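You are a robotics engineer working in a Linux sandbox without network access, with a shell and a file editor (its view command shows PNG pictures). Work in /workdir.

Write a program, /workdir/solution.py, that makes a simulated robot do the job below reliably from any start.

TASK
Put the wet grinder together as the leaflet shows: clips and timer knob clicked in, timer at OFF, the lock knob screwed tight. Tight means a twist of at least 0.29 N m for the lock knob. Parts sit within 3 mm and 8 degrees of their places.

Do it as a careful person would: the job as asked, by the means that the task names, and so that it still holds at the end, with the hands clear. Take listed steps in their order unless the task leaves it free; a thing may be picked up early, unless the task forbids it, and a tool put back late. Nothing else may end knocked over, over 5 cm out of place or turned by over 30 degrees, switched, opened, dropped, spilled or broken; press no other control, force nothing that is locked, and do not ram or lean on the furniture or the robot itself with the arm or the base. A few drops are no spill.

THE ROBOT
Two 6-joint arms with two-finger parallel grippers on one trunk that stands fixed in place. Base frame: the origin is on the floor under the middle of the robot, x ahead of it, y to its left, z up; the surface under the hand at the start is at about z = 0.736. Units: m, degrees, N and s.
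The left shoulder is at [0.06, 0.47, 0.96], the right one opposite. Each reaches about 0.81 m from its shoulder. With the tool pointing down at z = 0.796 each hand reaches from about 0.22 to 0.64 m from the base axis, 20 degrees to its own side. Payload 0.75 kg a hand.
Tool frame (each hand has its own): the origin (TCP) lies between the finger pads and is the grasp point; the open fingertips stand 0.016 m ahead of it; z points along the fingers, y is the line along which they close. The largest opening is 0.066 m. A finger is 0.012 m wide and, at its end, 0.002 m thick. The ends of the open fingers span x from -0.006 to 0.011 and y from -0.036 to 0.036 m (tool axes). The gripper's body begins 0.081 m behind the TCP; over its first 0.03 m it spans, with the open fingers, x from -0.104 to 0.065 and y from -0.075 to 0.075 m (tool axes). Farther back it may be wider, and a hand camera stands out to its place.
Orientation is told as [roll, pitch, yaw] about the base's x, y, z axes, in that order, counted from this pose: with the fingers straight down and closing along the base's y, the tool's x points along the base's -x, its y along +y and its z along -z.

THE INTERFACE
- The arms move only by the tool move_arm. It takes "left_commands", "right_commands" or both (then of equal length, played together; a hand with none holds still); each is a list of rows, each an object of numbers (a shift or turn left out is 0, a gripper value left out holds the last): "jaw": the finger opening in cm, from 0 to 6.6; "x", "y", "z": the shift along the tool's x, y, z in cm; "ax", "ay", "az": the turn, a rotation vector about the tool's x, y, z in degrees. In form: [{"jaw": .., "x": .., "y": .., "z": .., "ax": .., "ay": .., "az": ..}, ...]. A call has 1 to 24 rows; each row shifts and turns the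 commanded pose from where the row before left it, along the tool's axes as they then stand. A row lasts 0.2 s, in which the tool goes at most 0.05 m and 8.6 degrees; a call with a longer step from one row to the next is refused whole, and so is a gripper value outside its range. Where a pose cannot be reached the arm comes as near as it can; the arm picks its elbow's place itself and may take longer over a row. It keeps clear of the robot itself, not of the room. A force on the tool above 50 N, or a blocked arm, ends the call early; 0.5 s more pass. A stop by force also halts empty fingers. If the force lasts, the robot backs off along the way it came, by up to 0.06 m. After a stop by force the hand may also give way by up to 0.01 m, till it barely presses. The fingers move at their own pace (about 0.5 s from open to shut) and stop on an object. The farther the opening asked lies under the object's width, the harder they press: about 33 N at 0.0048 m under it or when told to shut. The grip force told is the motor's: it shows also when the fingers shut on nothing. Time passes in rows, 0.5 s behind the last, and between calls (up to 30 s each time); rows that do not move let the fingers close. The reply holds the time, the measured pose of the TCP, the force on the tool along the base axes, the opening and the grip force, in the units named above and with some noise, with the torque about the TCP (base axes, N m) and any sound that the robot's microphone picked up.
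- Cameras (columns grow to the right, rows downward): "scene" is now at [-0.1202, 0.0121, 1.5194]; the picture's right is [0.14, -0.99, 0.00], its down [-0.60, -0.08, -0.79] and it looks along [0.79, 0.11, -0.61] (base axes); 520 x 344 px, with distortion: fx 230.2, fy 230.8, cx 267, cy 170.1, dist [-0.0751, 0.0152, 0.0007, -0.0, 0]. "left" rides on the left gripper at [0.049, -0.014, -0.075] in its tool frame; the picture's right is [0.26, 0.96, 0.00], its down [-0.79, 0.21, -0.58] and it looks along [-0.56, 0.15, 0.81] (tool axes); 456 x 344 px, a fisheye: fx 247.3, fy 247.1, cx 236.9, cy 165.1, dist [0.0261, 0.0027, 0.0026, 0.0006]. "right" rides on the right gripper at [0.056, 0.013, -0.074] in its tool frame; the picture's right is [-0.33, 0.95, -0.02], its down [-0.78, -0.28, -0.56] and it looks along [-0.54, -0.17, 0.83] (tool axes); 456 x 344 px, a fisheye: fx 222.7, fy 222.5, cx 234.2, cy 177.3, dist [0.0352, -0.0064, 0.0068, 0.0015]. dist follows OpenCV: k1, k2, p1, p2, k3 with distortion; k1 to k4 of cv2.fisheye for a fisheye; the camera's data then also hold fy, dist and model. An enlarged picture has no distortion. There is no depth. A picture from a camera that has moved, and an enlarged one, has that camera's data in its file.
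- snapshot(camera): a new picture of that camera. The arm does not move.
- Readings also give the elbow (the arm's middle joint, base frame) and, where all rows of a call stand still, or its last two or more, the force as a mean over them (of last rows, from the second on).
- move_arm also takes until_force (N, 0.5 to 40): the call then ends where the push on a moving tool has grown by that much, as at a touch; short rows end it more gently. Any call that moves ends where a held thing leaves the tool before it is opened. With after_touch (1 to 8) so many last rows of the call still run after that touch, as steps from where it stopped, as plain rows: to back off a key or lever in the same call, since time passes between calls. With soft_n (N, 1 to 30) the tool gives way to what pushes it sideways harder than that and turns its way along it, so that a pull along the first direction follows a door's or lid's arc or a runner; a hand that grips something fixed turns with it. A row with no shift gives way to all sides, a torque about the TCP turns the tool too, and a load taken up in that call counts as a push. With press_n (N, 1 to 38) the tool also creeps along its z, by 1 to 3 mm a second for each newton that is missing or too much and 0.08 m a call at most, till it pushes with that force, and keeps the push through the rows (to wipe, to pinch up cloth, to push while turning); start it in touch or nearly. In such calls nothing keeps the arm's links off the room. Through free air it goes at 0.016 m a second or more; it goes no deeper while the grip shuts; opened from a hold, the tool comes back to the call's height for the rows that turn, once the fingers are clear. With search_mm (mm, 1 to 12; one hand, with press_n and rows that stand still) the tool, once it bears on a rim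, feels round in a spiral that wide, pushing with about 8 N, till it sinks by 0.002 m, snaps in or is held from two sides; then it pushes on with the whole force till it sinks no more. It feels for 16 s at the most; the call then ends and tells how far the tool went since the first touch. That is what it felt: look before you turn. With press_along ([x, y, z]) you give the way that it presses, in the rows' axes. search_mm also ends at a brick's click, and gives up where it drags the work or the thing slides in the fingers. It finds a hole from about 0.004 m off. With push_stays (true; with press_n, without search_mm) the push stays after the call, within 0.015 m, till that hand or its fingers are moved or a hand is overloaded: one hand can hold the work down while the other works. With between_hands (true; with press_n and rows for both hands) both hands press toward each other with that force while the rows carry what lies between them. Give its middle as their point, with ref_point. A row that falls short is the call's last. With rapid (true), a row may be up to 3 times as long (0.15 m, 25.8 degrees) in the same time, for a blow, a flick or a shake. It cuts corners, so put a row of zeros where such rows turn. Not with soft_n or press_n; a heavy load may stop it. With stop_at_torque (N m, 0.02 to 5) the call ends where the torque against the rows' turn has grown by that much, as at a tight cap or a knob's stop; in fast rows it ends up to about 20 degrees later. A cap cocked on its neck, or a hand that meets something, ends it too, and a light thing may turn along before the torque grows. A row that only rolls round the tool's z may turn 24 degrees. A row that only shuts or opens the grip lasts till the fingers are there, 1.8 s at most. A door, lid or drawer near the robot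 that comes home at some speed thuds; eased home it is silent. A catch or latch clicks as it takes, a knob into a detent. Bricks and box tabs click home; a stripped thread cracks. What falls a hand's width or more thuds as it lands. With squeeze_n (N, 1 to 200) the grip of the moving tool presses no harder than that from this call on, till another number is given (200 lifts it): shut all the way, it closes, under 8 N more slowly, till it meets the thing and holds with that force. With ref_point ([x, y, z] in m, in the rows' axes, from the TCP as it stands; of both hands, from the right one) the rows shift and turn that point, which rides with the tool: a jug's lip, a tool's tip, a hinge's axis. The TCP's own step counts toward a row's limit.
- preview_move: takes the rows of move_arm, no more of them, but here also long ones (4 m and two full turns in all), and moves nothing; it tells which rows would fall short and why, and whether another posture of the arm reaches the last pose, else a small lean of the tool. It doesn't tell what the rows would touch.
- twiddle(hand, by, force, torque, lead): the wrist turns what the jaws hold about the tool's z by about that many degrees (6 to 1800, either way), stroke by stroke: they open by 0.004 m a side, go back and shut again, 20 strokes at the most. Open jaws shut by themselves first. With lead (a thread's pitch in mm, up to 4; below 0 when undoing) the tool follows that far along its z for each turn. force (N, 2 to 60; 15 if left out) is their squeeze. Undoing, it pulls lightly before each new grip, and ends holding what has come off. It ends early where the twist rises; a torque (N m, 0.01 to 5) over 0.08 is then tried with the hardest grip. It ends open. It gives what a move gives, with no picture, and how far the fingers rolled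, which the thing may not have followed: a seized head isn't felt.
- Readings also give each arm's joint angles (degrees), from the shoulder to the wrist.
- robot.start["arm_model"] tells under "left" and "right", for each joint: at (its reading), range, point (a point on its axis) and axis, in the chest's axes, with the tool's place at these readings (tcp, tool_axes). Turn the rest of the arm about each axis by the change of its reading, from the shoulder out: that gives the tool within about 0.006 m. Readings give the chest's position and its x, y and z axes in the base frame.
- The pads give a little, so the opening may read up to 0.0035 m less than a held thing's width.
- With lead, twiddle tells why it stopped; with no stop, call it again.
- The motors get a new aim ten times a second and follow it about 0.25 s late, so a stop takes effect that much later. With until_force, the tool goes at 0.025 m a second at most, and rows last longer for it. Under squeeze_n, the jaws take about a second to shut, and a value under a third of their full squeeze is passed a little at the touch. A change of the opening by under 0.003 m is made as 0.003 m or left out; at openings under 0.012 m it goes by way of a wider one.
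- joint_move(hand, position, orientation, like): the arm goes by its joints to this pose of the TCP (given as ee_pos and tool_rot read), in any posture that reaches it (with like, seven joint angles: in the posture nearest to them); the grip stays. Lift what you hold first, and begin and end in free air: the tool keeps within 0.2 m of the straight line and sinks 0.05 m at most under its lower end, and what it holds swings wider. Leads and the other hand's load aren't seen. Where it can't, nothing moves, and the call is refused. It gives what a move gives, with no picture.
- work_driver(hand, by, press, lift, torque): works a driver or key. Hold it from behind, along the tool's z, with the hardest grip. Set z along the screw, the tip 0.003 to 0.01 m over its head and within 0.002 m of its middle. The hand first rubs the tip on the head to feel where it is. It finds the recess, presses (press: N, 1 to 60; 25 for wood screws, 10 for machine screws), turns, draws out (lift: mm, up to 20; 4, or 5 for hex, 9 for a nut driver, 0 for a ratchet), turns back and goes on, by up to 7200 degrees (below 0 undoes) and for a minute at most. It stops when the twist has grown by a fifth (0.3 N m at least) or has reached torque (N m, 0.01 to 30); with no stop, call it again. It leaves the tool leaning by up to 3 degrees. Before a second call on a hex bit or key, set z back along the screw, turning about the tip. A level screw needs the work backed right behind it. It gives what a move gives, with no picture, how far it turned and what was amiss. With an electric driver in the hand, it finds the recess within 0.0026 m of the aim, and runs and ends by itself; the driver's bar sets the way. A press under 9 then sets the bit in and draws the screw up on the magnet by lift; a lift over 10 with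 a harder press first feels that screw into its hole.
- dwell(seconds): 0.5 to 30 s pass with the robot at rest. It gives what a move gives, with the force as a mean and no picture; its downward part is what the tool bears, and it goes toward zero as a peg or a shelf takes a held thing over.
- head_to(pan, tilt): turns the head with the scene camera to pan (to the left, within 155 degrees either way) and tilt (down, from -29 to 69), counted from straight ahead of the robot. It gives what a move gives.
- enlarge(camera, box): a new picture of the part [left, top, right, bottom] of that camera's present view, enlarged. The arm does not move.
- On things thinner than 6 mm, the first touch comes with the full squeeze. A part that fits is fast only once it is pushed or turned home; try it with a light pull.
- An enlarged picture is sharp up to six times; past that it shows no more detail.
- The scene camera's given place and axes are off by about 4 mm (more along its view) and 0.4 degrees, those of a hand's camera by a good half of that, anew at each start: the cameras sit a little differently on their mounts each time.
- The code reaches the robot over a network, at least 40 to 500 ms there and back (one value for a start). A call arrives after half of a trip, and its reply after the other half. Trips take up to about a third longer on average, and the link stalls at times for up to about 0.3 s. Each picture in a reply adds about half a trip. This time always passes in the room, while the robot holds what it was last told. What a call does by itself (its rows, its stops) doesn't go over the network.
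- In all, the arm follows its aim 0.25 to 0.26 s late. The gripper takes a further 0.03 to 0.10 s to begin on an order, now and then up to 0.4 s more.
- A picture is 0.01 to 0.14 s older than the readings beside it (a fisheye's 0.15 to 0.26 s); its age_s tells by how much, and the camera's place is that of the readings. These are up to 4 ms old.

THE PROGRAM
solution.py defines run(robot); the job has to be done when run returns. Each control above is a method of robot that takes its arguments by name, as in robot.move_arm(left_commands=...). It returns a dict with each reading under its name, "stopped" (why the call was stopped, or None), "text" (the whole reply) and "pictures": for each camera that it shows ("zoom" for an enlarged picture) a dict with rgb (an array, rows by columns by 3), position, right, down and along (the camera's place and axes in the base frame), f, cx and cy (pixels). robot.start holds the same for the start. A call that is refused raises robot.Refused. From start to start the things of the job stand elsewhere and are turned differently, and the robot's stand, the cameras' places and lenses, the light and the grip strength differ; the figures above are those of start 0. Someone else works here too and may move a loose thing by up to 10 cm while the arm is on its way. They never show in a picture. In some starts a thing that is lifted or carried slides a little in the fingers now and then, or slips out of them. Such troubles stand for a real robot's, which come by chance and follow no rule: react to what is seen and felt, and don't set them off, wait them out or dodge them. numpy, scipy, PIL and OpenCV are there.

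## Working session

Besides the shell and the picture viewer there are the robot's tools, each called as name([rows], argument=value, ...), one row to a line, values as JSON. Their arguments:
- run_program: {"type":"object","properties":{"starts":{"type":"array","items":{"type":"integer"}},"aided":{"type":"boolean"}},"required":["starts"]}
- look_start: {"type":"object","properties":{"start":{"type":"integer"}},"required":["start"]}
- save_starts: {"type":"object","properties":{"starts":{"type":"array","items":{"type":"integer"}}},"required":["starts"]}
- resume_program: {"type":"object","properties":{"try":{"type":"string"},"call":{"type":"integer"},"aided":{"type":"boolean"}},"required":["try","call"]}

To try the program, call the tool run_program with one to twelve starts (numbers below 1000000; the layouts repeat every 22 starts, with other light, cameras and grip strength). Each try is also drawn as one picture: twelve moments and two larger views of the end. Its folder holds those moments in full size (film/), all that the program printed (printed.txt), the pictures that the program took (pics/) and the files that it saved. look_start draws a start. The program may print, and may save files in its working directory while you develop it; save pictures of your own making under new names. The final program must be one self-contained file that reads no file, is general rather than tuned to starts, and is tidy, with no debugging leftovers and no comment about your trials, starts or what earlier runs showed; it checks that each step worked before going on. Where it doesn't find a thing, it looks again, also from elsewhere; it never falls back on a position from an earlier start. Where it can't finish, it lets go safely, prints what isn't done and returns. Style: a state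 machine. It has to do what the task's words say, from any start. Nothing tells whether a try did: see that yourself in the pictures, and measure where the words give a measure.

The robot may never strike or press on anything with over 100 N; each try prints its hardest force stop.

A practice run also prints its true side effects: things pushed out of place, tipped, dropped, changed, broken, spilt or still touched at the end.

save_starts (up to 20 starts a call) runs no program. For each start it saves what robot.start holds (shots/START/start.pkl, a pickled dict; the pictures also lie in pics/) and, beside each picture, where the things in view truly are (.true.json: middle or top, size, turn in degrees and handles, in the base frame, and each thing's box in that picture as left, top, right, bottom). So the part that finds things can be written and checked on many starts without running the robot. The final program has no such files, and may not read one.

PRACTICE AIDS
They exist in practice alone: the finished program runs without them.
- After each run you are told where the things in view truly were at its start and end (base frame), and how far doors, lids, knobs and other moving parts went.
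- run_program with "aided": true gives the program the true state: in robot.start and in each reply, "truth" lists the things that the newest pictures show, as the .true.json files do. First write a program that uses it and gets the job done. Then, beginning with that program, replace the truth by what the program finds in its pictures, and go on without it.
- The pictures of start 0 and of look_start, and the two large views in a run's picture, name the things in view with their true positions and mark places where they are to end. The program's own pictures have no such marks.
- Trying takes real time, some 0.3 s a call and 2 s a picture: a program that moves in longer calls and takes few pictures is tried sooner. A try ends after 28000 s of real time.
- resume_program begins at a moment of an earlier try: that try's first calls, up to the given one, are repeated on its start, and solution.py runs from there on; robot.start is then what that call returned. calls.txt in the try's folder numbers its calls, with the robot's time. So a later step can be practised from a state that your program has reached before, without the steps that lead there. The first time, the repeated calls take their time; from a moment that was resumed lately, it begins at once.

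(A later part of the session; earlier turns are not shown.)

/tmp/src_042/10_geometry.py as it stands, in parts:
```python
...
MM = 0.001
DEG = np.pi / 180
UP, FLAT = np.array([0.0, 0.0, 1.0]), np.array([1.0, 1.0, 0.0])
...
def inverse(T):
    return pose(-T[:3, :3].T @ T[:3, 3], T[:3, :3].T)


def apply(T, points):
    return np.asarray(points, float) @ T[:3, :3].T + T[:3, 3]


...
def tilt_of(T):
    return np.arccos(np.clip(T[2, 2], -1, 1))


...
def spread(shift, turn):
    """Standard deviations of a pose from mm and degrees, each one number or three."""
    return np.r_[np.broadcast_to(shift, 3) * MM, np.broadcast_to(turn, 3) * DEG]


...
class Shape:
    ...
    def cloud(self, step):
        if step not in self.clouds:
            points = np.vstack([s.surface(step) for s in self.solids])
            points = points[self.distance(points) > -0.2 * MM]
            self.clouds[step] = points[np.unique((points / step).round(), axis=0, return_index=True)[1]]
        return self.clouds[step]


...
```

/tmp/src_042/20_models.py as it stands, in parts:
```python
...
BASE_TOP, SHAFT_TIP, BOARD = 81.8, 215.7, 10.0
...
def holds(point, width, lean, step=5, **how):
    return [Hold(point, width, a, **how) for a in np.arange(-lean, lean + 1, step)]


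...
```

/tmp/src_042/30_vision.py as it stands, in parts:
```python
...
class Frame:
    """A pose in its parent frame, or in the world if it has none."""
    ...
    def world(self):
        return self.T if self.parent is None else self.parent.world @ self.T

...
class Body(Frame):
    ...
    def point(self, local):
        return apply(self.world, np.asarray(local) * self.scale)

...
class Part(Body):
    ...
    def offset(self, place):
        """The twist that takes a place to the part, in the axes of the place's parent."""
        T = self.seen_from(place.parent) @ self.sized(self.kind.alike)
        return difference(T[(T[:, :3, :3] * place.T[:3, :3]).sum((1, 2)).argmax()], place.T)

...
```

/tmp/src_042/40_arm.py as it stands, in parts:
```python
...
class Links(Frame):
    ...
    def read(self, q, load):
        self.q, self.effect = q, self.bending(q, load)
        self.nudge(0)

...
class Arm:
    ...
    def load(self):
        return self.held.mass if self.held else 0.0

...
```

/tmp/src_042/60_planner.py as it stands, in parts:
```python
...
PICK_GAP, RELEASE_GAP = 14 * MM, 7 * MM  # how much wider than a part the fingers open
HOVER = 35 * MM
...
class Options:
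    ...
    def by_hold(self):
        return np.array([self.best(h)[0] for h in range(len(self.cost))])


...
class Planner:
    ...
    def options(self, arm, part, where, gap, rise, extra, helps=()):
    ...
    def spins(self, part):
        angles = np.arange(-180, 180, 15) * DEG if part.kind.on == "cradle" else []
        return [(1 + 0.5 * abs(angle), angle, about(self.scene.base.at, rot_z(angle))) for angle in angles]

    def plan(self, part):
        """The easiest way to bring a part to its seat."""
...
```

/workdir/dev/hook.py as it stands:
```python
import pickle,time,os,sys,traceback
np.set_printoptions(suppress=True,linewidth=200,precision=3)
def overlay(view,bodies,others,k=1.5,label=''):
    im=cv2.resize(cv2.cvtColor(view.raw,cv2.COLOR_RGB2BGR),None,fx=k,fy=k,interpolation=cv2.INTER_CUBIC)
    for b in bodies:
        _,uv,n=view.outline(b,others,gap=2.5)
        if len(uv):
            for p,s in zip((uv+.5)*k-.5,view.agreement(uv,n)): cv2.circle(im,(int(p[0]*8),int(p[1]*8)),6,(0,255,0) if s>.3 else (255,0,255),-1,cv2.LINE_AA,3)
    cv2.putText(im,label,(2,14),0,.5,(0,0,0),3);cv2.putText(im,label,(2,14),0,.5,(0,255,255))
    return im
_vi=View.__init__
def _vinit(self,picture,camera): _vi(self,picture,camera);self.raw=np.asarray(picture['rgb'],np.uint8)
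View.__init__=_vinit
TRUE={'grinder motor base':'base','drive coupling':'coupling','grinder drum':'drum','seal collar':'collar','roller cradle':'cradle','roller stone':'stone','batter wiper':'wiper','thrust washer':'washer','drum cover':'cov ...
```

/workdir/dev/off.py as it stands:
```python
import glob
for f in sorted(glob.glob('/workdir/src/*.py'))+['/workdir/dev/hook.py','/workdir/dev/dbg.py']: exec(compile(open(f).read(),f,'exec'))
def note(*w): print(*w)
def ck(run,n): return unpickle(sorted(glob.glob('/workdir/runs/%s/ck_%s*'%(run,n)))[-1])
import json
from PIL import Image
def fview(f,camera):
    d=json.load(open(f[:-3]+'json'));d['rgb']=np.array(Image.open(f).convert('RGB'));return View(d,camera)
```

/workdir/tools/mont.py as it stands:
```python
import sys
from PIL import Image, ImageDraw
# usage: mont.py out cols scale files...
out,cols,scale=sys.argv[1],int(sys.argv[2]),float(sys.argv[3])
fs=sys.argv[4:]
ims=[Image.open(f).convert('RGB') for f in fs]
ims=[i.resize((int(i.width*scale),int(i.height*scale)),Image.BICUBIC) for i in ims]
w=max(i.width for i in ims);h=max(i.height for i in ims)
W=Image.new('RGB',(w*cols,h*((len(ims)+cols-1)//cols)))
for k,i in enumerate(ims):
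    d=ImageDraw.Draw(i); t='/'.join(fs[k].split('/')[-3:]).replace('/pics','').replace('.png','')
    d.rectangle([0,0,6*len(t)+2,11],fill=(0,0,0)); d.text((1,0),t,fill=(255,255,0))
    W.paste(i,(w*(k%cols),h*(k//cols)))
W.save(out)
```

```bash
cd /workdir && for s in 0 4 5 6 9; do echo "## $s"; grep "screw\|thread\|stopped" runs/042_start$s/log.txt | grep -v == | cut -d' ' -f1,3- | cut -c1-70 | awk '{printf "%s | ", $0} END{print ""}' | sed 's/screw //g' | cut -c1-1800; done
```

```text
## 0
106 the left arm was stopped: stopped in row 9 (left hand): the force  | 483 thread [-0.3, 0.1, 6.8, -0.3, -0.9, -3.9] | 496 -104.0 0.29 6.4 | 501 -104.5 0.32 6.1 | 506 -103.9 0.33 5.7 | 511 -104.1 0.33 5.4 | 516 -104.1 0.26 5.0 | 521 -104.2 0.28 4.6 | 526 -104.1 0.33 4.2 | 531 -104.1 0.3 3.9 | 536 -104.1 0.28 3.5 | 541 -104.3 0.24 3.1 | 546 -104.5 0.31 2.8 | 551 -104.2 0.34 2.4 | 556 -104.0 0.32 2.1 | 561 -104.1 0.31 1.7 | 566 -104.0 0.32 1.3 | 571 -104.3 0.28 1.0 | 576 -104.2 0.29 0.581 | 581 -104.2 0.27 0.213 | 586 -102.8 1.4 0.102 | 
## 4
283 the right arm was stopped: stopped in row 2 (right hand): the forc | 332 the right arm was stopped: stopped in row 2 (right hand): the forc | 477 thread [-1.0, -0.2, 7.1, -0.5, -0.2, 0.9] | 491 -140.0 0.35 6.4 | 496 -139.9 0.3 5.8 | 501 -139.7 0.35 5.3 | 506 -139.6 0.35 4.8 | 511 -139.8 0.33 4.5 | 516 -140.2 0.3 4.0 | 521 -140.1 0.29 3.6 | 526 -139.5 0.35 3.0 | 531 -139.8 0.37 2.6 | 536 -140.0 0.3 2.1 | 541 -139.7 0.24 1.6 | 546 -139.5 0.3 1.1 | 551 -139.7 0.29 0.643 | 556 -140.1 0.32 0.291 | 559 the left arm was stopped: stopped in row 22 (left hand): the torqu | 561 -132.9 -1.2 0.05 | 565 the left arm was stopped: stopped in row 3 (left hand): the torque | 567 -1.1 -1.2 -1.0 | 572 the left arm was stopped: stopped in row 5 (left hand):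 the torque | 574 -20.0 -1.2 -0.714 | 578 the left arm was stopped: stopped in row 2 (left hand): the torque | 580 -1.2 -1.1 -1.0 | 585 the left arm was stopped: stopped in row 3 (left hand): the torque | 587 -1.5 -1.1 -1.1 | 591 the left arm was stopped: stopped in row 2 (left hand): the torque | 593 -1.3 -1.1 -1.1 | 597 the left arm was stopped: stopped in row 2 (left hand): the torque | 599 -0.708 -1.1 -1.0 | 603 the left arm was stopped: stopped in row 2 (left hand): the torque | 605 -0.735 -1.1 -1.1 | 609 the left arm was stopped: stopped in row 3 (left hand): the torque | 611 -1.5 -1.1 -1.0 | 625 the left arm was stopped: stopped in row 3 (left hand): the torque | 627 -1.5 -1.0 -0.639 | 631 the left arm was stopped: stopped in row 2 (left hand): the torque | 633 -1.0 -1.0 -0.583 | 637 the left arm was stopped: stopped in row 2 (left hand): the torque | 639 -1.5 -1.1 -0.672 | 643 the left arm was stopped: stopped in row 2 (left hand): the torque | 645 -1.2 -1.2 -0.645 | 649 the left arm was stopped: stopped in row 3 (left hand):
## 5
48 the left arm was stopped: stopped in row 13 (left hand): the arm wa | 52 the left arm was stopped: stopped in row 5 (left hand): the arm was | 56 the left arm was stopped: stopped in row 5 (left hand): the arm was | 60 the left arm was stopped: stopped in row 5 (left hand): the arm was | 64 the left arm was stopped: stopped in row 5 (left hand): the arm was | 84 the left arm was stopped: stopped in row 10 (left hand): the arm wa | 88 the left arm was stopped: stopped in row 5 (left hand): the arm was | 92 the left arm was stopped: stopped in row 5 (left hand): the arm was | 96 the left arm was stopped: stopped in row 5 (left hand): the arm was | 100 the left arm was stopped: stopped in row 5 (left hand): the arm wa | 117 the left arm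 was stopped: stopped in row 10 (left hand): the arm w | 121 the left arm was stopped: stopped in row 5 (left hand): the arm wa | 125 the left arm was stopped: stopped in row 5 (left hand): the arm wa | 129 the left arm was stopped: stopped in row 5 (left hand): the arm wa | 133 the left arm was stopped: stopped in row 5 (left hand): the arm wa | 137 the left arm was stopped: stopped in row 5 (left hand): the arm wa | 154 the left arm was stopped: stopped in row 10 (left hand): the arm w | 158 the left arm was stopped: stopped in row 6 (left hand): the arm wa | 162 the left arm was stopped: stopped in row 5 (left hand): the arm wa | 166 the left arm was stopped: stopped in row 5 (left hand): the arm wa | 170 the left arm was stopped: stopped in row 5 (left hand): the arm wa | 174 the left arm was stopped: stopped in row 5 (left hand): the arm wa | 191 the left arm was stopped: stopped in row 10 (left hand): the arm w | 195 the left arm was stopped: stopped in row 6 (left hand): the arm wa | 199 the left arm was stopped: stopped in row 5 (
## 6
158 TROUBLE the right arm was stopped: stopped in row 5 (right hand):  | 161 TROUBLE the right arm was stopped: stopped in row 6 (right hand):  | 388 thread [-0.2, -0.2, 6.8, -0.5, -0.7, 0.6] | 403 -139.5 0.22 6.3 | 408 -139.7 0.21 5.8 | 413 -139.6 0.28 5.3 | 418 -140.0 0.27 4.8 | 423 -139.9 0.19 4.4 | 428 -140.3 0.22 3.9 | 434 -140.1 0.21 3.4 | 439 -139.3 0.26 3.0 | 444 -139.7 0.25 2.5 | 450 -140.8 0.26 2.0 | 456 -140.2 0.2 1.7 | 461 -140.4 0.19 1.2 | 466 -140.5 0.25 0.756 | 473 -139.9 0.24 0.353 | 479 -139.3 0.78 -0.045 | 487 TROUBLE the left arm was stopped: stopped in row 5 (left hand): th | 
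## 9
60 the right arm was stopped: stopped in row 8 (right hand): the arm w | 64 the right arm was stopped: stopped in row 6 (right hand): the arm w | 68 the right arm was stopped: stopped in row 5 (right hand): the arm w | 72 the right arm was stopped: stopped in row 5 (right hand): the arm w | 152 the left arm was stopped: stopped in row 11 (left hand): the force | 442 thread [0.3, -0.2, 4.5, -0.4, -0.1, -4.9] | 455 -144.6 0.2 4.9 | 461 -144.7 0.2 4.5 | 466 -144.8 0.21 3.9 | 471 -145.3 0.21 3.4 | 476 -144.7 0.19 2.9 | 481 -144.6 0.18 2.3 | 486 -144.9 0.21 1.8 | 491 -145.8 0.2 1.4 | 496 -144.7 0.22 0.725 | 501 -144.7 0.21 0.292 | 506 -144.6 0.24 -0.232 | 509 the right arm was stopped: stopped in row 23 (right hand): the tor | 511 -142.8 -0.32 -0.473 | 516 the right arm was stopped: stopped in row 4 (right hand): the torq | 518 -11.1 -0.5 -0.567 | 522 the right arm was stopped: stopped in row 3 (right hand): the torq | 524 -8.3 -0.52 -0.631 | 531 -143.5 0.79 -0.528 | 
```

```bash
cd /workdir && python - <<'E'
import pickle
for run,ns in (('042_start4',(554,559,560,565)),('042_start9',(509,529)),('042_start0',(584,))):
  for n,k,kw,r in pickle.load(open('/workdir/runs/%s/calls.pkl'%run,'rb')):
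    if n in ns:
        s='left' if 'left_commands' in kw else 'right'
        print(run,n,k,len(kw.get(s+'_commands',[])),r['stopped'],'F',r[s+'_contact_force'],'M',r[s+'_moment'],r[s+'_joint angles'],r[s+'_tool_rot'],r[s+'_gripper_width'],r[s+'_grip_force'])
E
cat tools/rows.py; python tools/rows.py 042_start3 60;  python tools/rows.py 042_start3 63; python tools/rows.py 042_start3 67
```

```text
042_start4 554 move_arm 22 None F [-22.9, 17.2, 0.0] M [-0.17, -0.31, 0.32] [37.8, 46.4, 0.0, 45.0, 42.6, 84.5, -86.5] [0.5, -42.7, -121.8] 0.0392 33.1
042_start4 559 move_arm 22 stopped in row 22 (left hand): the torque grew by the amount asked; the commanded pose is now the measured one F [20.2, -12.1, 7.9] M [0.23, 0.75, -1.22] [38.1, 41.3, 0.0, 54.6, 43.4, 76.3, -84.1] [0.0, -43.5, -114.3] 0.0396 32.9
042_start4 560 move_arm 1 None F [6.4, -3.9, 1.5] M [0.04, 0.28, -0.26] [38.1, 41.2, 0.0, 54.8, 42.9, 75.9, -83.0] [-0.7, -42.9, -112.9] 0.0536 0.1
042_start4 565 move_arm 22 stopped in row 3 (left hand): the torque grew by the amount asked; the commanded pose is now the measured one F [-8.6, 27.2, -4.8] M [-0.92, -0.31, -1.18] [66.0, 46.4, 0.0, 44.9, -45.4, 84.4, 86.3] [0.0, -45.5, 17.4] 0.0393 33.1
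042_start9 509 move_arm 23 stopped in row 23 (right hand): the torque grew by the amount asked; the commanded pose is now the measured one F [10.1, 22.6, 11.2] M [-0.47, 0.36, -0.32] [61.6, 42.5, 0.0, 44.6, -27.3, 90.0, 80.9] [-1.4, -27.4, -19.7] 0.0397 33.0
042_start9 529 move_arm 23 None F [-13.2, -26.4, -0.3] M [0.44, -0.06, 0.79] [61.9, 42.5, 0.0, 44.2, -27.2, 90.6, 81.2] [-1.4, -27.4, -19.9] 0.0394 33.2
042_start0 584 move_arm 17 None F [-11.3, -28.1, -1.6] M [0.95, 0.11, 1.39] [61.2, 46.0, 0.0, 41.1, -33.5, 82.4, 64.7] [-6.3, -34.6, -0.1] 0.0396 32.7
# aim joint angles per row of a call: rows.py RUN CALL
import sys
exec(open('/workdir/dev/off.py').read())
L=pickle.load(open('/workdir/runs/%s/calls.pkl'%sys.argv[1],'rb'));aim={};prev=None
for n,k,kw,r in L:
    if k=='joint_move': aim[kw['hand']]=pose(kw['position'],Rotation.from_euler('xyz',kw['orientation'],degrees=True).as_matrix()@FINGERS_DOWN)
    if k=='move_arm':
        s='left' if 'left_commands' in kw else 'right';sg=1 if s=='left' else -1;root=pose((.06,sg*.47,.96));show=str(n) in sys.argv[2:]
        Q=lambda r:np.array(r[s+'_joint angles'])[[0,1,3,4,5,6]]*[-sg,1,1,-sg,1,-sg]
        if show: print(n,'from',Q(prev),prev[s+'_ee_pos'],prev[s+'_contact_force'])
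        m=re.search(r'row (\d+)',r['stopped'] or '')
        for i,w in enumerate(kw[s+'_commands']):
            if s not in aim: break
            aim[s]=aim[s]@pose([w.get(c,0)/100 for c in 'xyz'],rotation(np.radians([w.get('a'+c,0) for c in 'xyz'])))
            if show and (not m or i<=int(m[1])): print('  ',i+1,np.degrees(backward(inverse(root)@aim[s])).round(1),aim[s][:3,3].round(3))
        if show: print(' to',Q(r),r[s+'_ee_pos'],r[s+'_contact_force'],(r['stopped'] or '')[11:60])
    if 'left_ee_pos' in r: prev=r
60 from [-34.6  41.6  77.  -37.9  37.7  63.7] [0.5112, 0.0676, 0.8413] [-3.3, 2.6, -4.2]
   1 [-38.5  40.3  77.1 -38.7  39.   64.5] [0.48  0.036 0.854]
   2 [-39.3  40.3  77.1 -39.2  39.5  65.8] [0.471 0.03  0.854]
   3 [-39.4  40.3  77.1 -39.7  40.2  67.3] [0.468 0.028 0.854]
   4 [-39.5  40.3  77.1 -40.2  40.9  68.8] [0.464 0.027 0.854]
   5 [-39.6  40.3  77.1 -40.7  41.6  70.1] [0.461 0.026 0.855]
   6 [-39.7  40.3  77.1 -41.1  42.2  71.4] [0.458 0.025 0.855]
   7 [-39.9  40.3  77.1 -41.5  42.8  72.6] [0.454 0.023 0.855]
   8 [-40.   40.3  77.1 -41.8  43.4  73.7] [0.451 0.022 0.855]
   9 [-40.2  40.3  77.1 -42.1  44.   74.8] [0.448 0.021 0.855]
   10 [-40.3  40.2  77.1 -42.3  44.4  75.7] [0.445 0.02  0.855]
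   11 [-40.4  40.2  77.1 -42.4  44.7  76.1] [0.444 0.019 0.855]
 to [-34.2  41.5  76.9 -40.9  42.3  74.5] [0.4974, 0.0663, 0.8426] [29.5, 8.6, -6.1] 
63 from [-34.2  41.6  76.8 -40.7  42.2  74.2] [0.4979, 0.0662, 0.8421] [4.4, -3.6, -5.4]
   1 [-37.5  40.   77.2 -41.2  42.9  74.8] [0.472 0.041 0.857]
   2 [-40.9  40.3  77.1 -41.3  43.7  74.8] [0.443 0.018 0.853]
   3 [-41.   40.3  77.1 -41.8  44.2  75.7] [0.44  0.016 0.853]
   4 [-41.2  40.3  77.1 -42.1  44.8  76.8] [0.437 0.015 0.854]
   5 [-41.3  40.3  77.1 -42.4  45.4  77.9] [0.434 0.014 0.854]
   6 [-41.5  40.3  77.1 -42.6  46.   78.9] [0.43  0.013 0.854]
   7 [-41.7  40.3  77.1 -42.8  46.5  79.9] [0.427 0.012 0.854]
   8 [-41.9  40.3  77.1 -43.   47.   80.8] [0.423 0.01  0.854]
   9 [-42.1  40.3  77.1 -43.2  47.5  81.7] [0.42  0.009 0.854]
   10 [-42.3  40.3  77.1 -43.4  48.   82.5] [0.417 0.008 0.855]
   11 [-42.5  40.3  77.1 -43.5  48.5  83.3] [0.413 0.007 0.855]
   12 [-42.7  40.3  77.1 -43.6  48.9  84. ] [0.41  0.006 0.855]
 to [-34.3  41.4  77.1 -41.8  45.5  79.8] [0.485, 0.065, 0.8422] [3.7, -2.4, 1.1] row 11 (left hand): the arm was blocked; the comm
67 from [-34.3  41.4  77.1 -41.8  45.5  79.5] [0.4851, 0.065, 0.8422] [-7.7, 4.1, -1.5]
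   1 [-38.4  39.7  77.5 -42.3  46.1  80.1] [0.454 0.035 0.857]
   2 [-42.5  40.2  77.3 -42.5  47.1  80. ] [0.418 0.008 0.854]
   3 [-42.6  40.2  77.3 -42.9  47.5  80.7] [0.415 0.007 0.854]
   4 [-42.8  40.2  77.3 -43.1  47.9  81.5] [0.412 0.005 0.855]
   5 [-43.   40.2  77.3 -43.2  48.4  82.3] [0.409 0.004 0.855]
   6 [-43.3  40.2  77.3 -43.4  48.9  83.1] [0.405 0.003 0.855]
 to [-34.4  41.2  77.5 -41.9  45.2  79.6] [0.4843, 0.0656, 0.8421] [-3.0, -0.1, -4.5] row 5 (left hand): the arm was blocked; the comma
```

```bash
cd /workdir && for s in 1 4 6 7; do echo "#### $s"; sed -n '/choose clip/,/choose wiper/p' runs/042_start$s/log.txt | grep -v "== recover\|== choose\|press \|look . base:0.[0-9]*/1[0-9][0-9]  base\|== tick" | sed 's/ base\[[^]]*\]//; s/cpu.*//' | cut -d' ' -f1,3- | cut -c1-120 | awk '/no hold/{c++} c<2||c>5{print} /SKIP/{c=6}' | head -50; done
```

```text
#### 1
466 plan clip right 11.1 20.1 True 0.0
466 == pick clip 
468   look 6 clip:0.78/109  clip[-2.3, -5.9, -1.2]
469 at grip [-0.6, 0.4, 1.1]
470 width 24.2 25.1
471 == carry clip 
471 == set_aside clip 
474   look 9 base:0.91/127 clip:0.62/89 slee:0.02/35  clip[1.4, -3.2, -0.4]
475   look 3 base:0.94/71 clip:0.70/179  clip[2.7, -3.1, -0.9]
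480   look 9 base:0.80/156 clip:0.81/82 slee:-0.02/35  clip[2.2, -2.7, -2.9]
480 TROUBLE no hold brings the clip to its place
484   look 5 base:0.83/179 crad:0.63/280 ston:0.39/99 
488 plan clip right 10.8 40.1 True 0.0
488 == pick clip 
490   look 7 clip:0.74/113 slee:0.02/83  clip[-2.1, -4.2, -0.8]
491 at grip [-0.0, 1.3, 0.7]
492 width 24.2 25.1
493 == carry clip 
493 == set_aside clip 
496   look 3 base:0.90/63 clip:0.68/96  clip[-1.4, -2.9, -1.8]
497   look 3 base:0.90/105 clip:0.81/193  clip[-1.3, -3.2, -1.3]
502   look 5 base:0.94/81 crad:0.80/107 clip:0.78/107  clip[-1.1, -2.9, -1.1]
502 plan clip right 44.8 63.8 False 0.0
502 == pick clip 
505   look 3 base:0.83/91 clip:0.72/74  clip[-1.7, -2.9, -1.2]
508 at grip [0.262, 0.105, 0.33]
509 width 24.2 25.1
510 == carry clip 
511 == align clip 
512   look 7 base:0.75/201 crad:0.62/294 clip:0.76/55  clip[-0.7, -4.7, -0.3]
513   look 5 base:0.77/149 crad:0.78/236 clip:0.81/105  clip[-0.9, -4.8, -0.6]
513 align [1.1, 0.7, -31.3, 0.5, -2.9, 0.6] [-0.2, 0.1, -1.6, 0.1, -1.3, -0.1]
515   look 7 base:0.79/240 crad:0.61/238 ston:0.10/114 clip:0.81/53  clip[-1.3, -5.4, 0.4]
516   look 5 base:0.67/97 crad:0.40/137 ston:0.33/151 clip:0.77/105  clip[-1.5, -5.7, 1.1]
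516 align [1.5, 0.2, -2.7, 1.7, -0.7, 0.4] [0.4, 0.3, -3.1, -1.0, -1.9, -0.7]
518 == insert clip 
519 insert 0 [2.0, -0.2, 0.6] [11.2, 14.3, 11.8]
519 == release clip 
523   look 7 base:0.75/251 crad:0.61/375 clip:0.72/86  clip[-0.6, -4.8, 0.0]
523 seated clip True [-0.623, -0.106, 0.796, -0.732, -0.287, 0.098]
523 == click clip 
523 == turn_cradle clip 
523 stroke right -105.0 -105.0 25.0
525   look 7 base:0.40/66 crad:0.72/831 clip:0.64/45  clip[-0.4, -4.9, 0.8]
526 at grip [0.6, -0.9, 1.4]
527 width 24.5 25.5
531   look 11 base:0.36/67 crad:0.64/824 ston:0.31/204 ston:0.28/230 clip:0.55/45  clip[-2.0, -2.7, 2.5]
531 turned -10.8
531 == click clip 
535 SOUND ['heard: snap']
#### 4
198 plan clip right 9.8 20.1 True 0.0
198 == pick clip 
200   look 4 clip:0.77/96  clip[-0.9, -1.9, -1.1]
201 at grip [-0.8, -0.4, -1.1]
202 width 24.2 25.2
203 == carry clip 
203 == set_aside clip 
206   look 3 base:0.95/166 clip:0.80/88  clip[-0.5, -0.2, -1.7]
207   look 3 base:0.90/188 drum:0.30/42 clip:0.83/172  clip[-0.5, 0.2, -1.8]
212   look 3 base:0.89/221 clip:0.83/78  clip[-0.7, 0.4, -1.7]
212 plan clip right 30.7 9.5 True 0.0
212 == pick clip 
214   look 3 base:0.89/235 clip:0.82/80  clip[-0.6, 0.3, -2.0]
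215 at grip [0.4, -0.5, 1.0]
216 width 24.2 25.2
217 == carry clip 
217 == set_aside clip 
219   look 3 base:0.83/194 clip:0.79/82  clip[0.7, 2.2, -2.6]
220   look 3 base:0.62/176 clip:0.78/165  clip[0.8, 2.2, -2.5]
225   look 3 base:0.85/166 clip:0.82/76  clip[0.2, 1.1, -3.1]
225 TROUBLE no hold brings the clip to its place
229   look 5 base:0.78/181 crad:0.63/289 ston:0.37/87 
233 plan clip right 10.0 30.1 True 0.0
233 == pick clip 
235   look 5 clip:0.15/94  clip[-70.5, -86.8, -7.0]
235   look 5 clip:0.45/81  clip[-82.0, -97.9, 0.8]
235 TROUBLE the clip is not where it was
239   look 5 base:0.79/181 crad:0.64/291 ston:0.38/88 
239 == find clip 
240   look 5 base:0.79/181 crad:0.64/291 
242 plan clip right 1.5 31.7 False 0.0
242 == pick clip 
244   look 3 base:0.95/31 clip:0.72/73  clip[-0.7, -0.2, -0.0]
245 at grip [0.004, -0.263, 0.505]
246 width 24.2 25.2
247 == carry clip 
249 == align clip 
250   look 8 base:0.74/132 crad:0.56/395 ston:0.17/163 clip:0.75/63 slee:-0.05/28  clip[-2.1, -1.4, -0.0]
251   look 5 base:0.96/73 crad:0.86/162 ston:0.11/453 clip:0.82/125  clip[-2.0, -1.3, 0.7]
251 align [0.9, -1.7, -31.3, 0.3, -2.7, -0.3] [0.1, -0.4, -1.2, 0.1, -0.6, -0.3]
253   look 8 base:0.66/73 crad:0.54/503 ston:0.24/192 clip:0.81/64 slee:-0.11/32  clip[-1.1, -0.9, 2.9]
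254   look 4 crad:-0.09/138 ston:0.13/136 clip:0.85/124  clip[-1.2, -0.8, 3.5]
254 align [0.2, -0.2, -2.7, -0.5, 0.6, 0.8] [0.9, -0.5, -2.5, 0.3, 0.1, 0.5]
257 == insert clip 
258 insert 0 [-0.06, 0.656, 0.423] [5.2, 11.6, 12.9]
258 == release clip 
262   look 8 base:0.68/93 crad:0.65/776 clip:0.76/73 slee:-0.05/28  clip[-0.6, -1.4, 1.1]
262 seated clip True [-0.5, -0.5, 0.3, -0.6, 0.4, -1.9]
262 == click clip 
262 == turn_cradle clip 
#### 6
176 plan clip right 21.4 40.0 True 0.0
176 == pick clip 
178   look 5 base:0.86/197 clip:0.76/121  clip[1.7, -1.2, -0.9]
181 at grip [1.9, 0.6, 0.8]
182 width 23.5 24.5
183 == carry clip 
183 == set_aside clip 
186   look 6 base:0.78/127 clip:0.58/101  clip[1.8, -1.3, -0.2]
187   look 4 base:0.70/284 clip:0.64/199  clip[2.0, -1.4, 0.3]
192   look 6 base:0.78/126 clip:0.75/105  clip[2.5, -1.4, -0.9]
192 plan clip left 47.3 0.086 True 0.0
192 == pick clip 
196   look 9 base:0.90/151 clip:0.75/103  clip[2.5, -1.1, -1.2]
200 at grip [-0.9, -2.3, 8.1]
200 TROUBLE the fingers did not get hold of the clip
204   look 5 base:0.79/177 crad:0.52/281 ston:0.29/97 
204 == find clip 
205   look 5 base:0.79/177 crad:0.52/279 ston:0.30/97 
207 plan clip right 12.4 62.0 False 0.0
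207 == pick clip 
209   look 3 base:0.96/148 clip:0.79/90  clip[1.2, -0.6, -0.1]
211 at grip [0.2, -1.1, 1.0]
212 width 23.5 24.5
213 == carry clip 
215 == align clip 
216   look 6 base:0.54/17 crad:0.73/78 ston:0.28/141 clip:0.78/83  clip[1.3, 0.9, -1.9]
217   look 5 crad:0.84/47 ston:0.12/89 clip:0.81/166  clip[1.4, 1.1, -1.8]
217 align [0.4, -0.4, -31.1, 2.0, 0.4, 1.9] [-1.7, -0.1, 2.1, 0.6, 0.5, 1.0]
219   look 5 base:0.57/88 crad:0.73/155 ston:0.35/151 clip:0.82/83  clip[2.5, 1.5, -1.8]
220   look 5 base:0.32/47 crad:0.35/34 clip:0.80/166  clip[2.4, 1.5, -1.8]
220 align [-1.0, 0.2, -1.0, -0.0, -0.0, 0.1] [-1.8, -0.1, 2.2, 1.0, 0.5, 1.2]
221 == insert clip 
222 insert 0 [-0.6, 1.8, 0.2] [8.8, 11.3, 14.0]
222 == release clip 
226   look 7 base:0.36/37 crad:0.46/35 clip:0.79/71  clip[1.8, 0.3, -1.2]
226 seated clip True [2.1, -0.5, 0.5, 0.8, -0.5, 0.7]
226 == click clip 
233 SOUND ['heard: snap']
237   look 8 base:0.73/251 crad:0.68/467 clip:0.68/86 wipe:0.35/27  clip[1.8, -0.5, 0.4]
237 clicked True True [1.9, -0.3, -0.3, 1.0, 1.5, 1.7]
237 plan clip right 12.7 20.0 True 0.0
237 == pick clip 
241   look 6 clip:0.73/109  clip[1.3, -0.5, -1.2]
243 at grip [-0.2, 0.9, -0.2]
244 width 23.5 24.5
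245 == carry clip 
245 == set_aside clip 
248   look 4 base:0.89/143 clip:0.74/86  clip[1.4, 0.4, -1.9]
249   look 3 base:0.85/39 clip:0.83/172  clip[0.9, 0.9, -2.2]
254   look 4 base:0.80/193 clip:0.83/81  clip[1.1, 0.7, -2.4]
#### 7
198 plan clip right 10.1 10.1 True 0.0
198 == pick clip 
201   look 4 base:0.91/90 clip:0.79/97  clip[-1.9, 0.6, -1.8]
203 at grip [-0.3, -0.6, -0.9]
204 width 22.8 23.9
205 == carry clip 
205 == set_aside clip 
207   look 3 base:0.91/160 clip:0.78/84  clip[-2.9, 2.8, -4.4]
208   look 3 base:0.97/41 clip:0.80/164  clip[-3.0, 2.7, -5.1]
213   look 5 base:0.80/213 crad:0.47/45 clip:0.81/73  clip[-2.9, 2.8, -5.0]
213 TROUBLE no hold brings the clip to its place
217   look 5 base:0.80/200 crad:0.23/275 ston:0.23/100 ston:0.23/109 
221 plan clip right 0.133 7.7 False 0.0
221 == pick clip 
223   look 5 base:0.86/13 clip:0.77/80  clip[-1.8, 1.6, -2.6]
224 at grip [-0.666, 0.182, -0.032]
225 width 22.8 23.9
226 == carry clip 
227 == align clip 
228   look 9 base:0.74/183 crad:0.13/488 ston:0.05/175 ston:0.04/92 clip:0.65/83 slee:-0.01/32  clip[-2.1, 2.5, -3.1]
229   look 6 base:0.97/52 crad:0.12/1270 ston:-0.01/498 ston:0.01/84 clip:0.76/163  clip[-2.1, 2.9, -3.3]
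229 align [1.1, 1.9, -29.7, -4.1, 1.5, -0.5] [-0.338, 0.118, 0.654, 0.02, -0.705, -0.287]
231   look 9 base:0.76/224 crad:0.11/418 ston:-0.00/184 ston:-0.03/125 clip:0.77/83 slee:0.03/26  clip[-2.4, 2.6, -2.7]
232   look 5 base:0.98/58 crad:0.01/705 ston:0.06/361 clip:0.82/164  clip[-2.4, 2.8, -3.1]
232 align [-0.169, -0.481, -0.558, -0.134, -0.355, -0.265] [-0.381, 0.124, 0.739, -0.164, -0.729, -0.436]
232 == insert clip 
233 insert 0 [-0.3, 0.5, -4.8] [16.9, 20.1, 14.3]
233 == release clip 
237   look 9 base:0.74/233 crad:0.62/427 clip:-0.04/59 slee:0.01/32  clip[54.8, -17.0, 26.7]
239   look 9 base:0.74/182 crad:0.61/495 clip:0.24/55 slee:0.01/32  clip[54.9, -17.1, 26.5]
239 seated clip False [-0.2, -0.4, -4.8, -0.0, 0.0, 0.3]
239 == find clip 
242   look 5 base:0.83/171 crad:0.48/314 ston:0.33/117 ston:0.33/109 
244   look 1 clip:0.50/80  clip[52.4, -10.2, 26.4]
247   look 10 base:0.78/143 crad:0.38/192 ston:0.21/95 ston:0.26/102 wipe:0.16/23 slee:0.01/23 
248   look 1 clip:0.16/106  clip[-83.5, 34.7, 61.4]
253   look 7 base:0.78/216 crad:0.49/168 
254   look 1 clip:0.01/29  clip[-83.4, 34.6, 61.6]
256   look 7 base:0.76/138 coll:0.36/8 crad:0.38/191 ston:0.29/74 ston:0.37/82 slee:0.04/8 
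257   look 1 clip:0.27/81  clip[-83.4, 34.6, 61.8]
259   look 1  
261   look 2 base:0.78/57 
265   look 8 base:0.73/157 crad:0.66/185 slee:0.08/19 
266   look 0  
267 plan clip right 4.3 58.1 False 0.0
267 == pick clip 
269   look 5 base:0.79/213 clip:0.17/26 clip:0.72/71 cove:0.39/108  clip[-3.3, 2.6, -2.5]
271 at grip [0.3, -0.9, 0.9]
272 width 23.2 23.9
273 == carry clip 
```

```bash
cd /workdir && python tools/mont.py /tmp/m.png 4 0.68 runs/042_start1/v48[04].jpg runs/042_start4/v212.jpg runs/042_start4/v22[59].jpg runs/042_start6/v19[26].jpg runs/042_start6/v254.jpg runs/042_start7/v21[37].jpg runs/042_start7/v228.jpg runs/042_start7/v237.jpg;  sed -n '/choose stone/,/choose clip/p' runs/042_start7/log.txt | grep -v "== recover\|== choose\|press \|== tick" | sed 's/ base\[[^]]*\]//; s/cpu.*//' | cut -d' ' -f1,3- | cut -c1-120 | tail -22
```

```text
175 == insert stone 
176 insert 0 [0.2, 0.5, 3.1] [17.3, 22.0, -0.7]
176 == release stone 
180   look 7 base:0.56/122 crad:0.71/903 ston:0.46/345 wipe:0.36/38 time:0.03/14  ston[-2.1, -0.0, 4.6]
180 seated stone True [-2.3, -1.3, 6.0, 0.0, -1.9, 0.2]
180 plan stone right 3.3 19.6 False 0.0
180 == pick stone 
182   look 8 base:0.73/166 crad:0.71/967 ston:0.45/353 time:0.07/28  ston[-2.7, 0.3, 5.0]
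182   look 8 base:0.73/166 crad:0.69/984 ston:0.43/354 time:0.07/28  ston[-2.8, 1.4, 5.0]
184 at grip [-0.297, -0.153, -0.328]
185 width 52.0 53.6
186 == carry stone 
187 == align stone 
188   look 9 base:0.75/171 crad:0.59/172 ston:0.44/326 time:0.37/49  ston[-0.7, 1.9, 2.0]
188 align [-2.0, -1.1, -42.1, -1.0, 0.8, 0.4] [0.3, -0.3, 4.3, -0.4, 0.4, -0.2]
190   look 7 base:0.61/126 crad:0.63/563 ston:0.49/330 wipe:0.32/38 time:0.00/13  ston[-0.1, 1.3, -1.1]
190 align [-1.0, 0.7, 1.2, -1.9, -0.1, -0.9] [-1.7, -0.2, 6.6, -0.1, 2.2, -0.4]
193 == insert stone 
194 insert 0 [0.3, 1.5, 2.0] [2.0, 2.1, 9.3]
194 == release stone 
198   look 8 base:0.71/148 crad:0.71/1053 ston:0.48/356 wipe:0.37/33 time:0.02/16  ston[-0.7, 0.5, -1.2]
198 seated stone True [1.5, 0.1, -0.2, 0.0, -0.6, 0.1]
```

View /tmp/m.png

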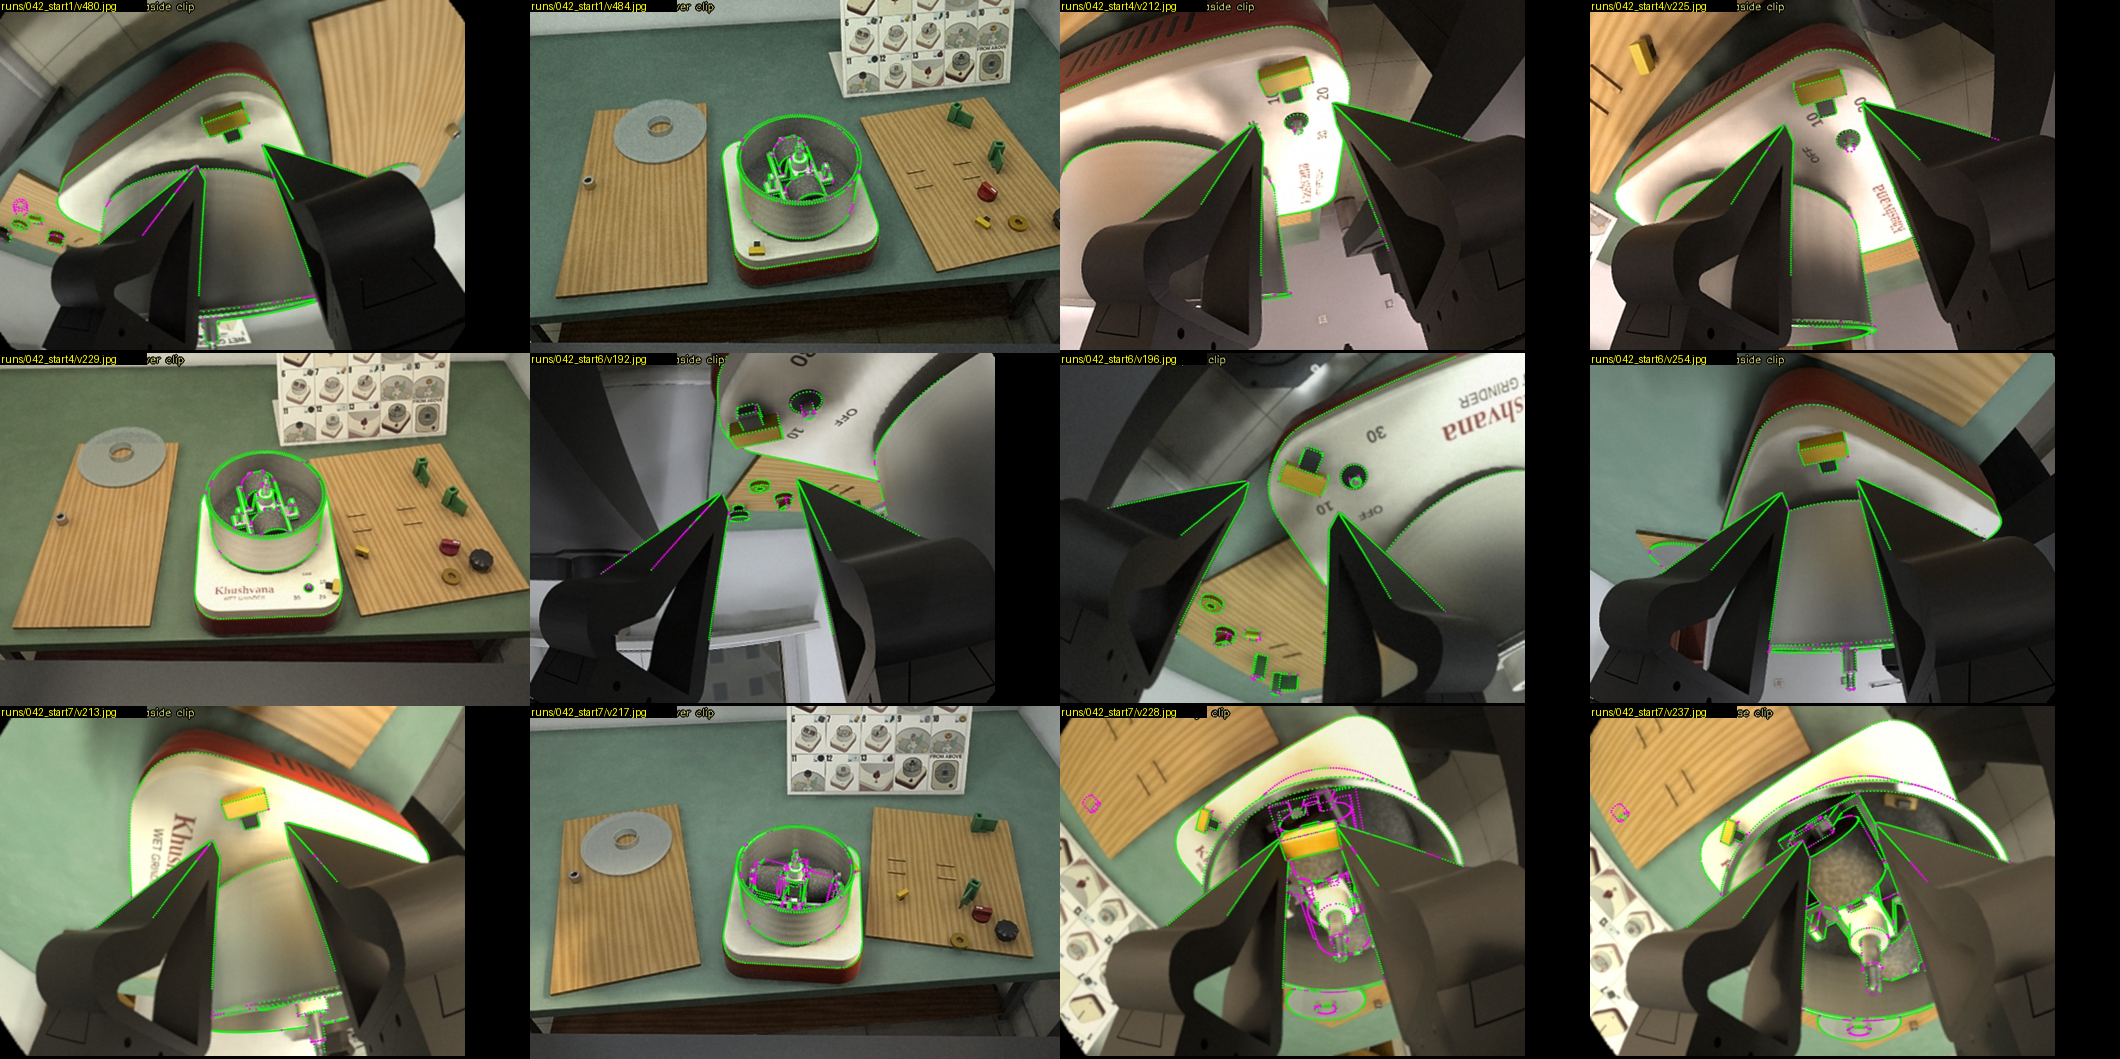

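```bash
cd /workdir && cat > /tmp/a.py <<'E'
exec(open('/workdir/dev/off.py').read())
np.set_printoptions(precision=1,suppress=True,linewidth=200)
for run,n0,n in (('042_start1','471_set','480_choose'),('042_start4','203_set','212_choose'),('042_start4','217_set','225_choose'),('042_start6','183_set','192_choose'),('042_start6','245_set','254_choose'),('042_start7','205_set','213_choose')):
    J0=ck(run,n0);J=ck(run,n);p=J.part;P=J.planner;b=J.scene.base
    W=b.world@inverse(J0.scene.base.world)@J0.plan.stopover
    print(run,n,'offset',p.offset(Frame(inverse(b.world)@W,b))/spread(1,1),'bottom',(apply(p.world,p.cloud())[:,2].min()-b.point(BASE_TOP*MM*UP)[2])/MM)
    own=np.array([h.cost for h in p.kind.holds])
    for arm in J.arms:
        s=P.options(arm,p,p.seat.world,RELEASE_GAP,p.entry+7*MM,own,P.spins(p)).by_hold()
        ok=np.flatnonzero(s<30)
        print(' ',arm.side,'lean',np.array([tilt_of(p.kind.holds[h].T)/DEG for h in ok])-180,'seat',s[ok])
        for nm,T in(('plan',W),('now',p.world)):
            o=P.options(arm,p,T,PICK_GAP,HOVER,0*own);c0=o.cost.min(1)[ok].copy()
            print('   ',nm,'strain',c0,'all',o.by_hold()[ok])
E
python /tmp/a.py
```

```text
Traceback (most recent call last):
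  File "/tmp/a.py", line 4, in <module>
    J0=ck(run,n0);J=ck(run,n);p=J.part;P=J.planner;b=J.scene.base
  File "<string>", line 4, in ck
  File "/workdir/dev/dbg.py", line 59, in unpickle
    J.stage=J.choose;J.drag=12.;J.rounds=J.presses=0;J.bearing=J.upright;J.scene.sides={a:J.scene.table.at+(.57,a.sign*.29,0) for a in J.arms}
                                                               ^^^^^^^^^
AttributeError: 'Job' object has no attribute 'upright'
```

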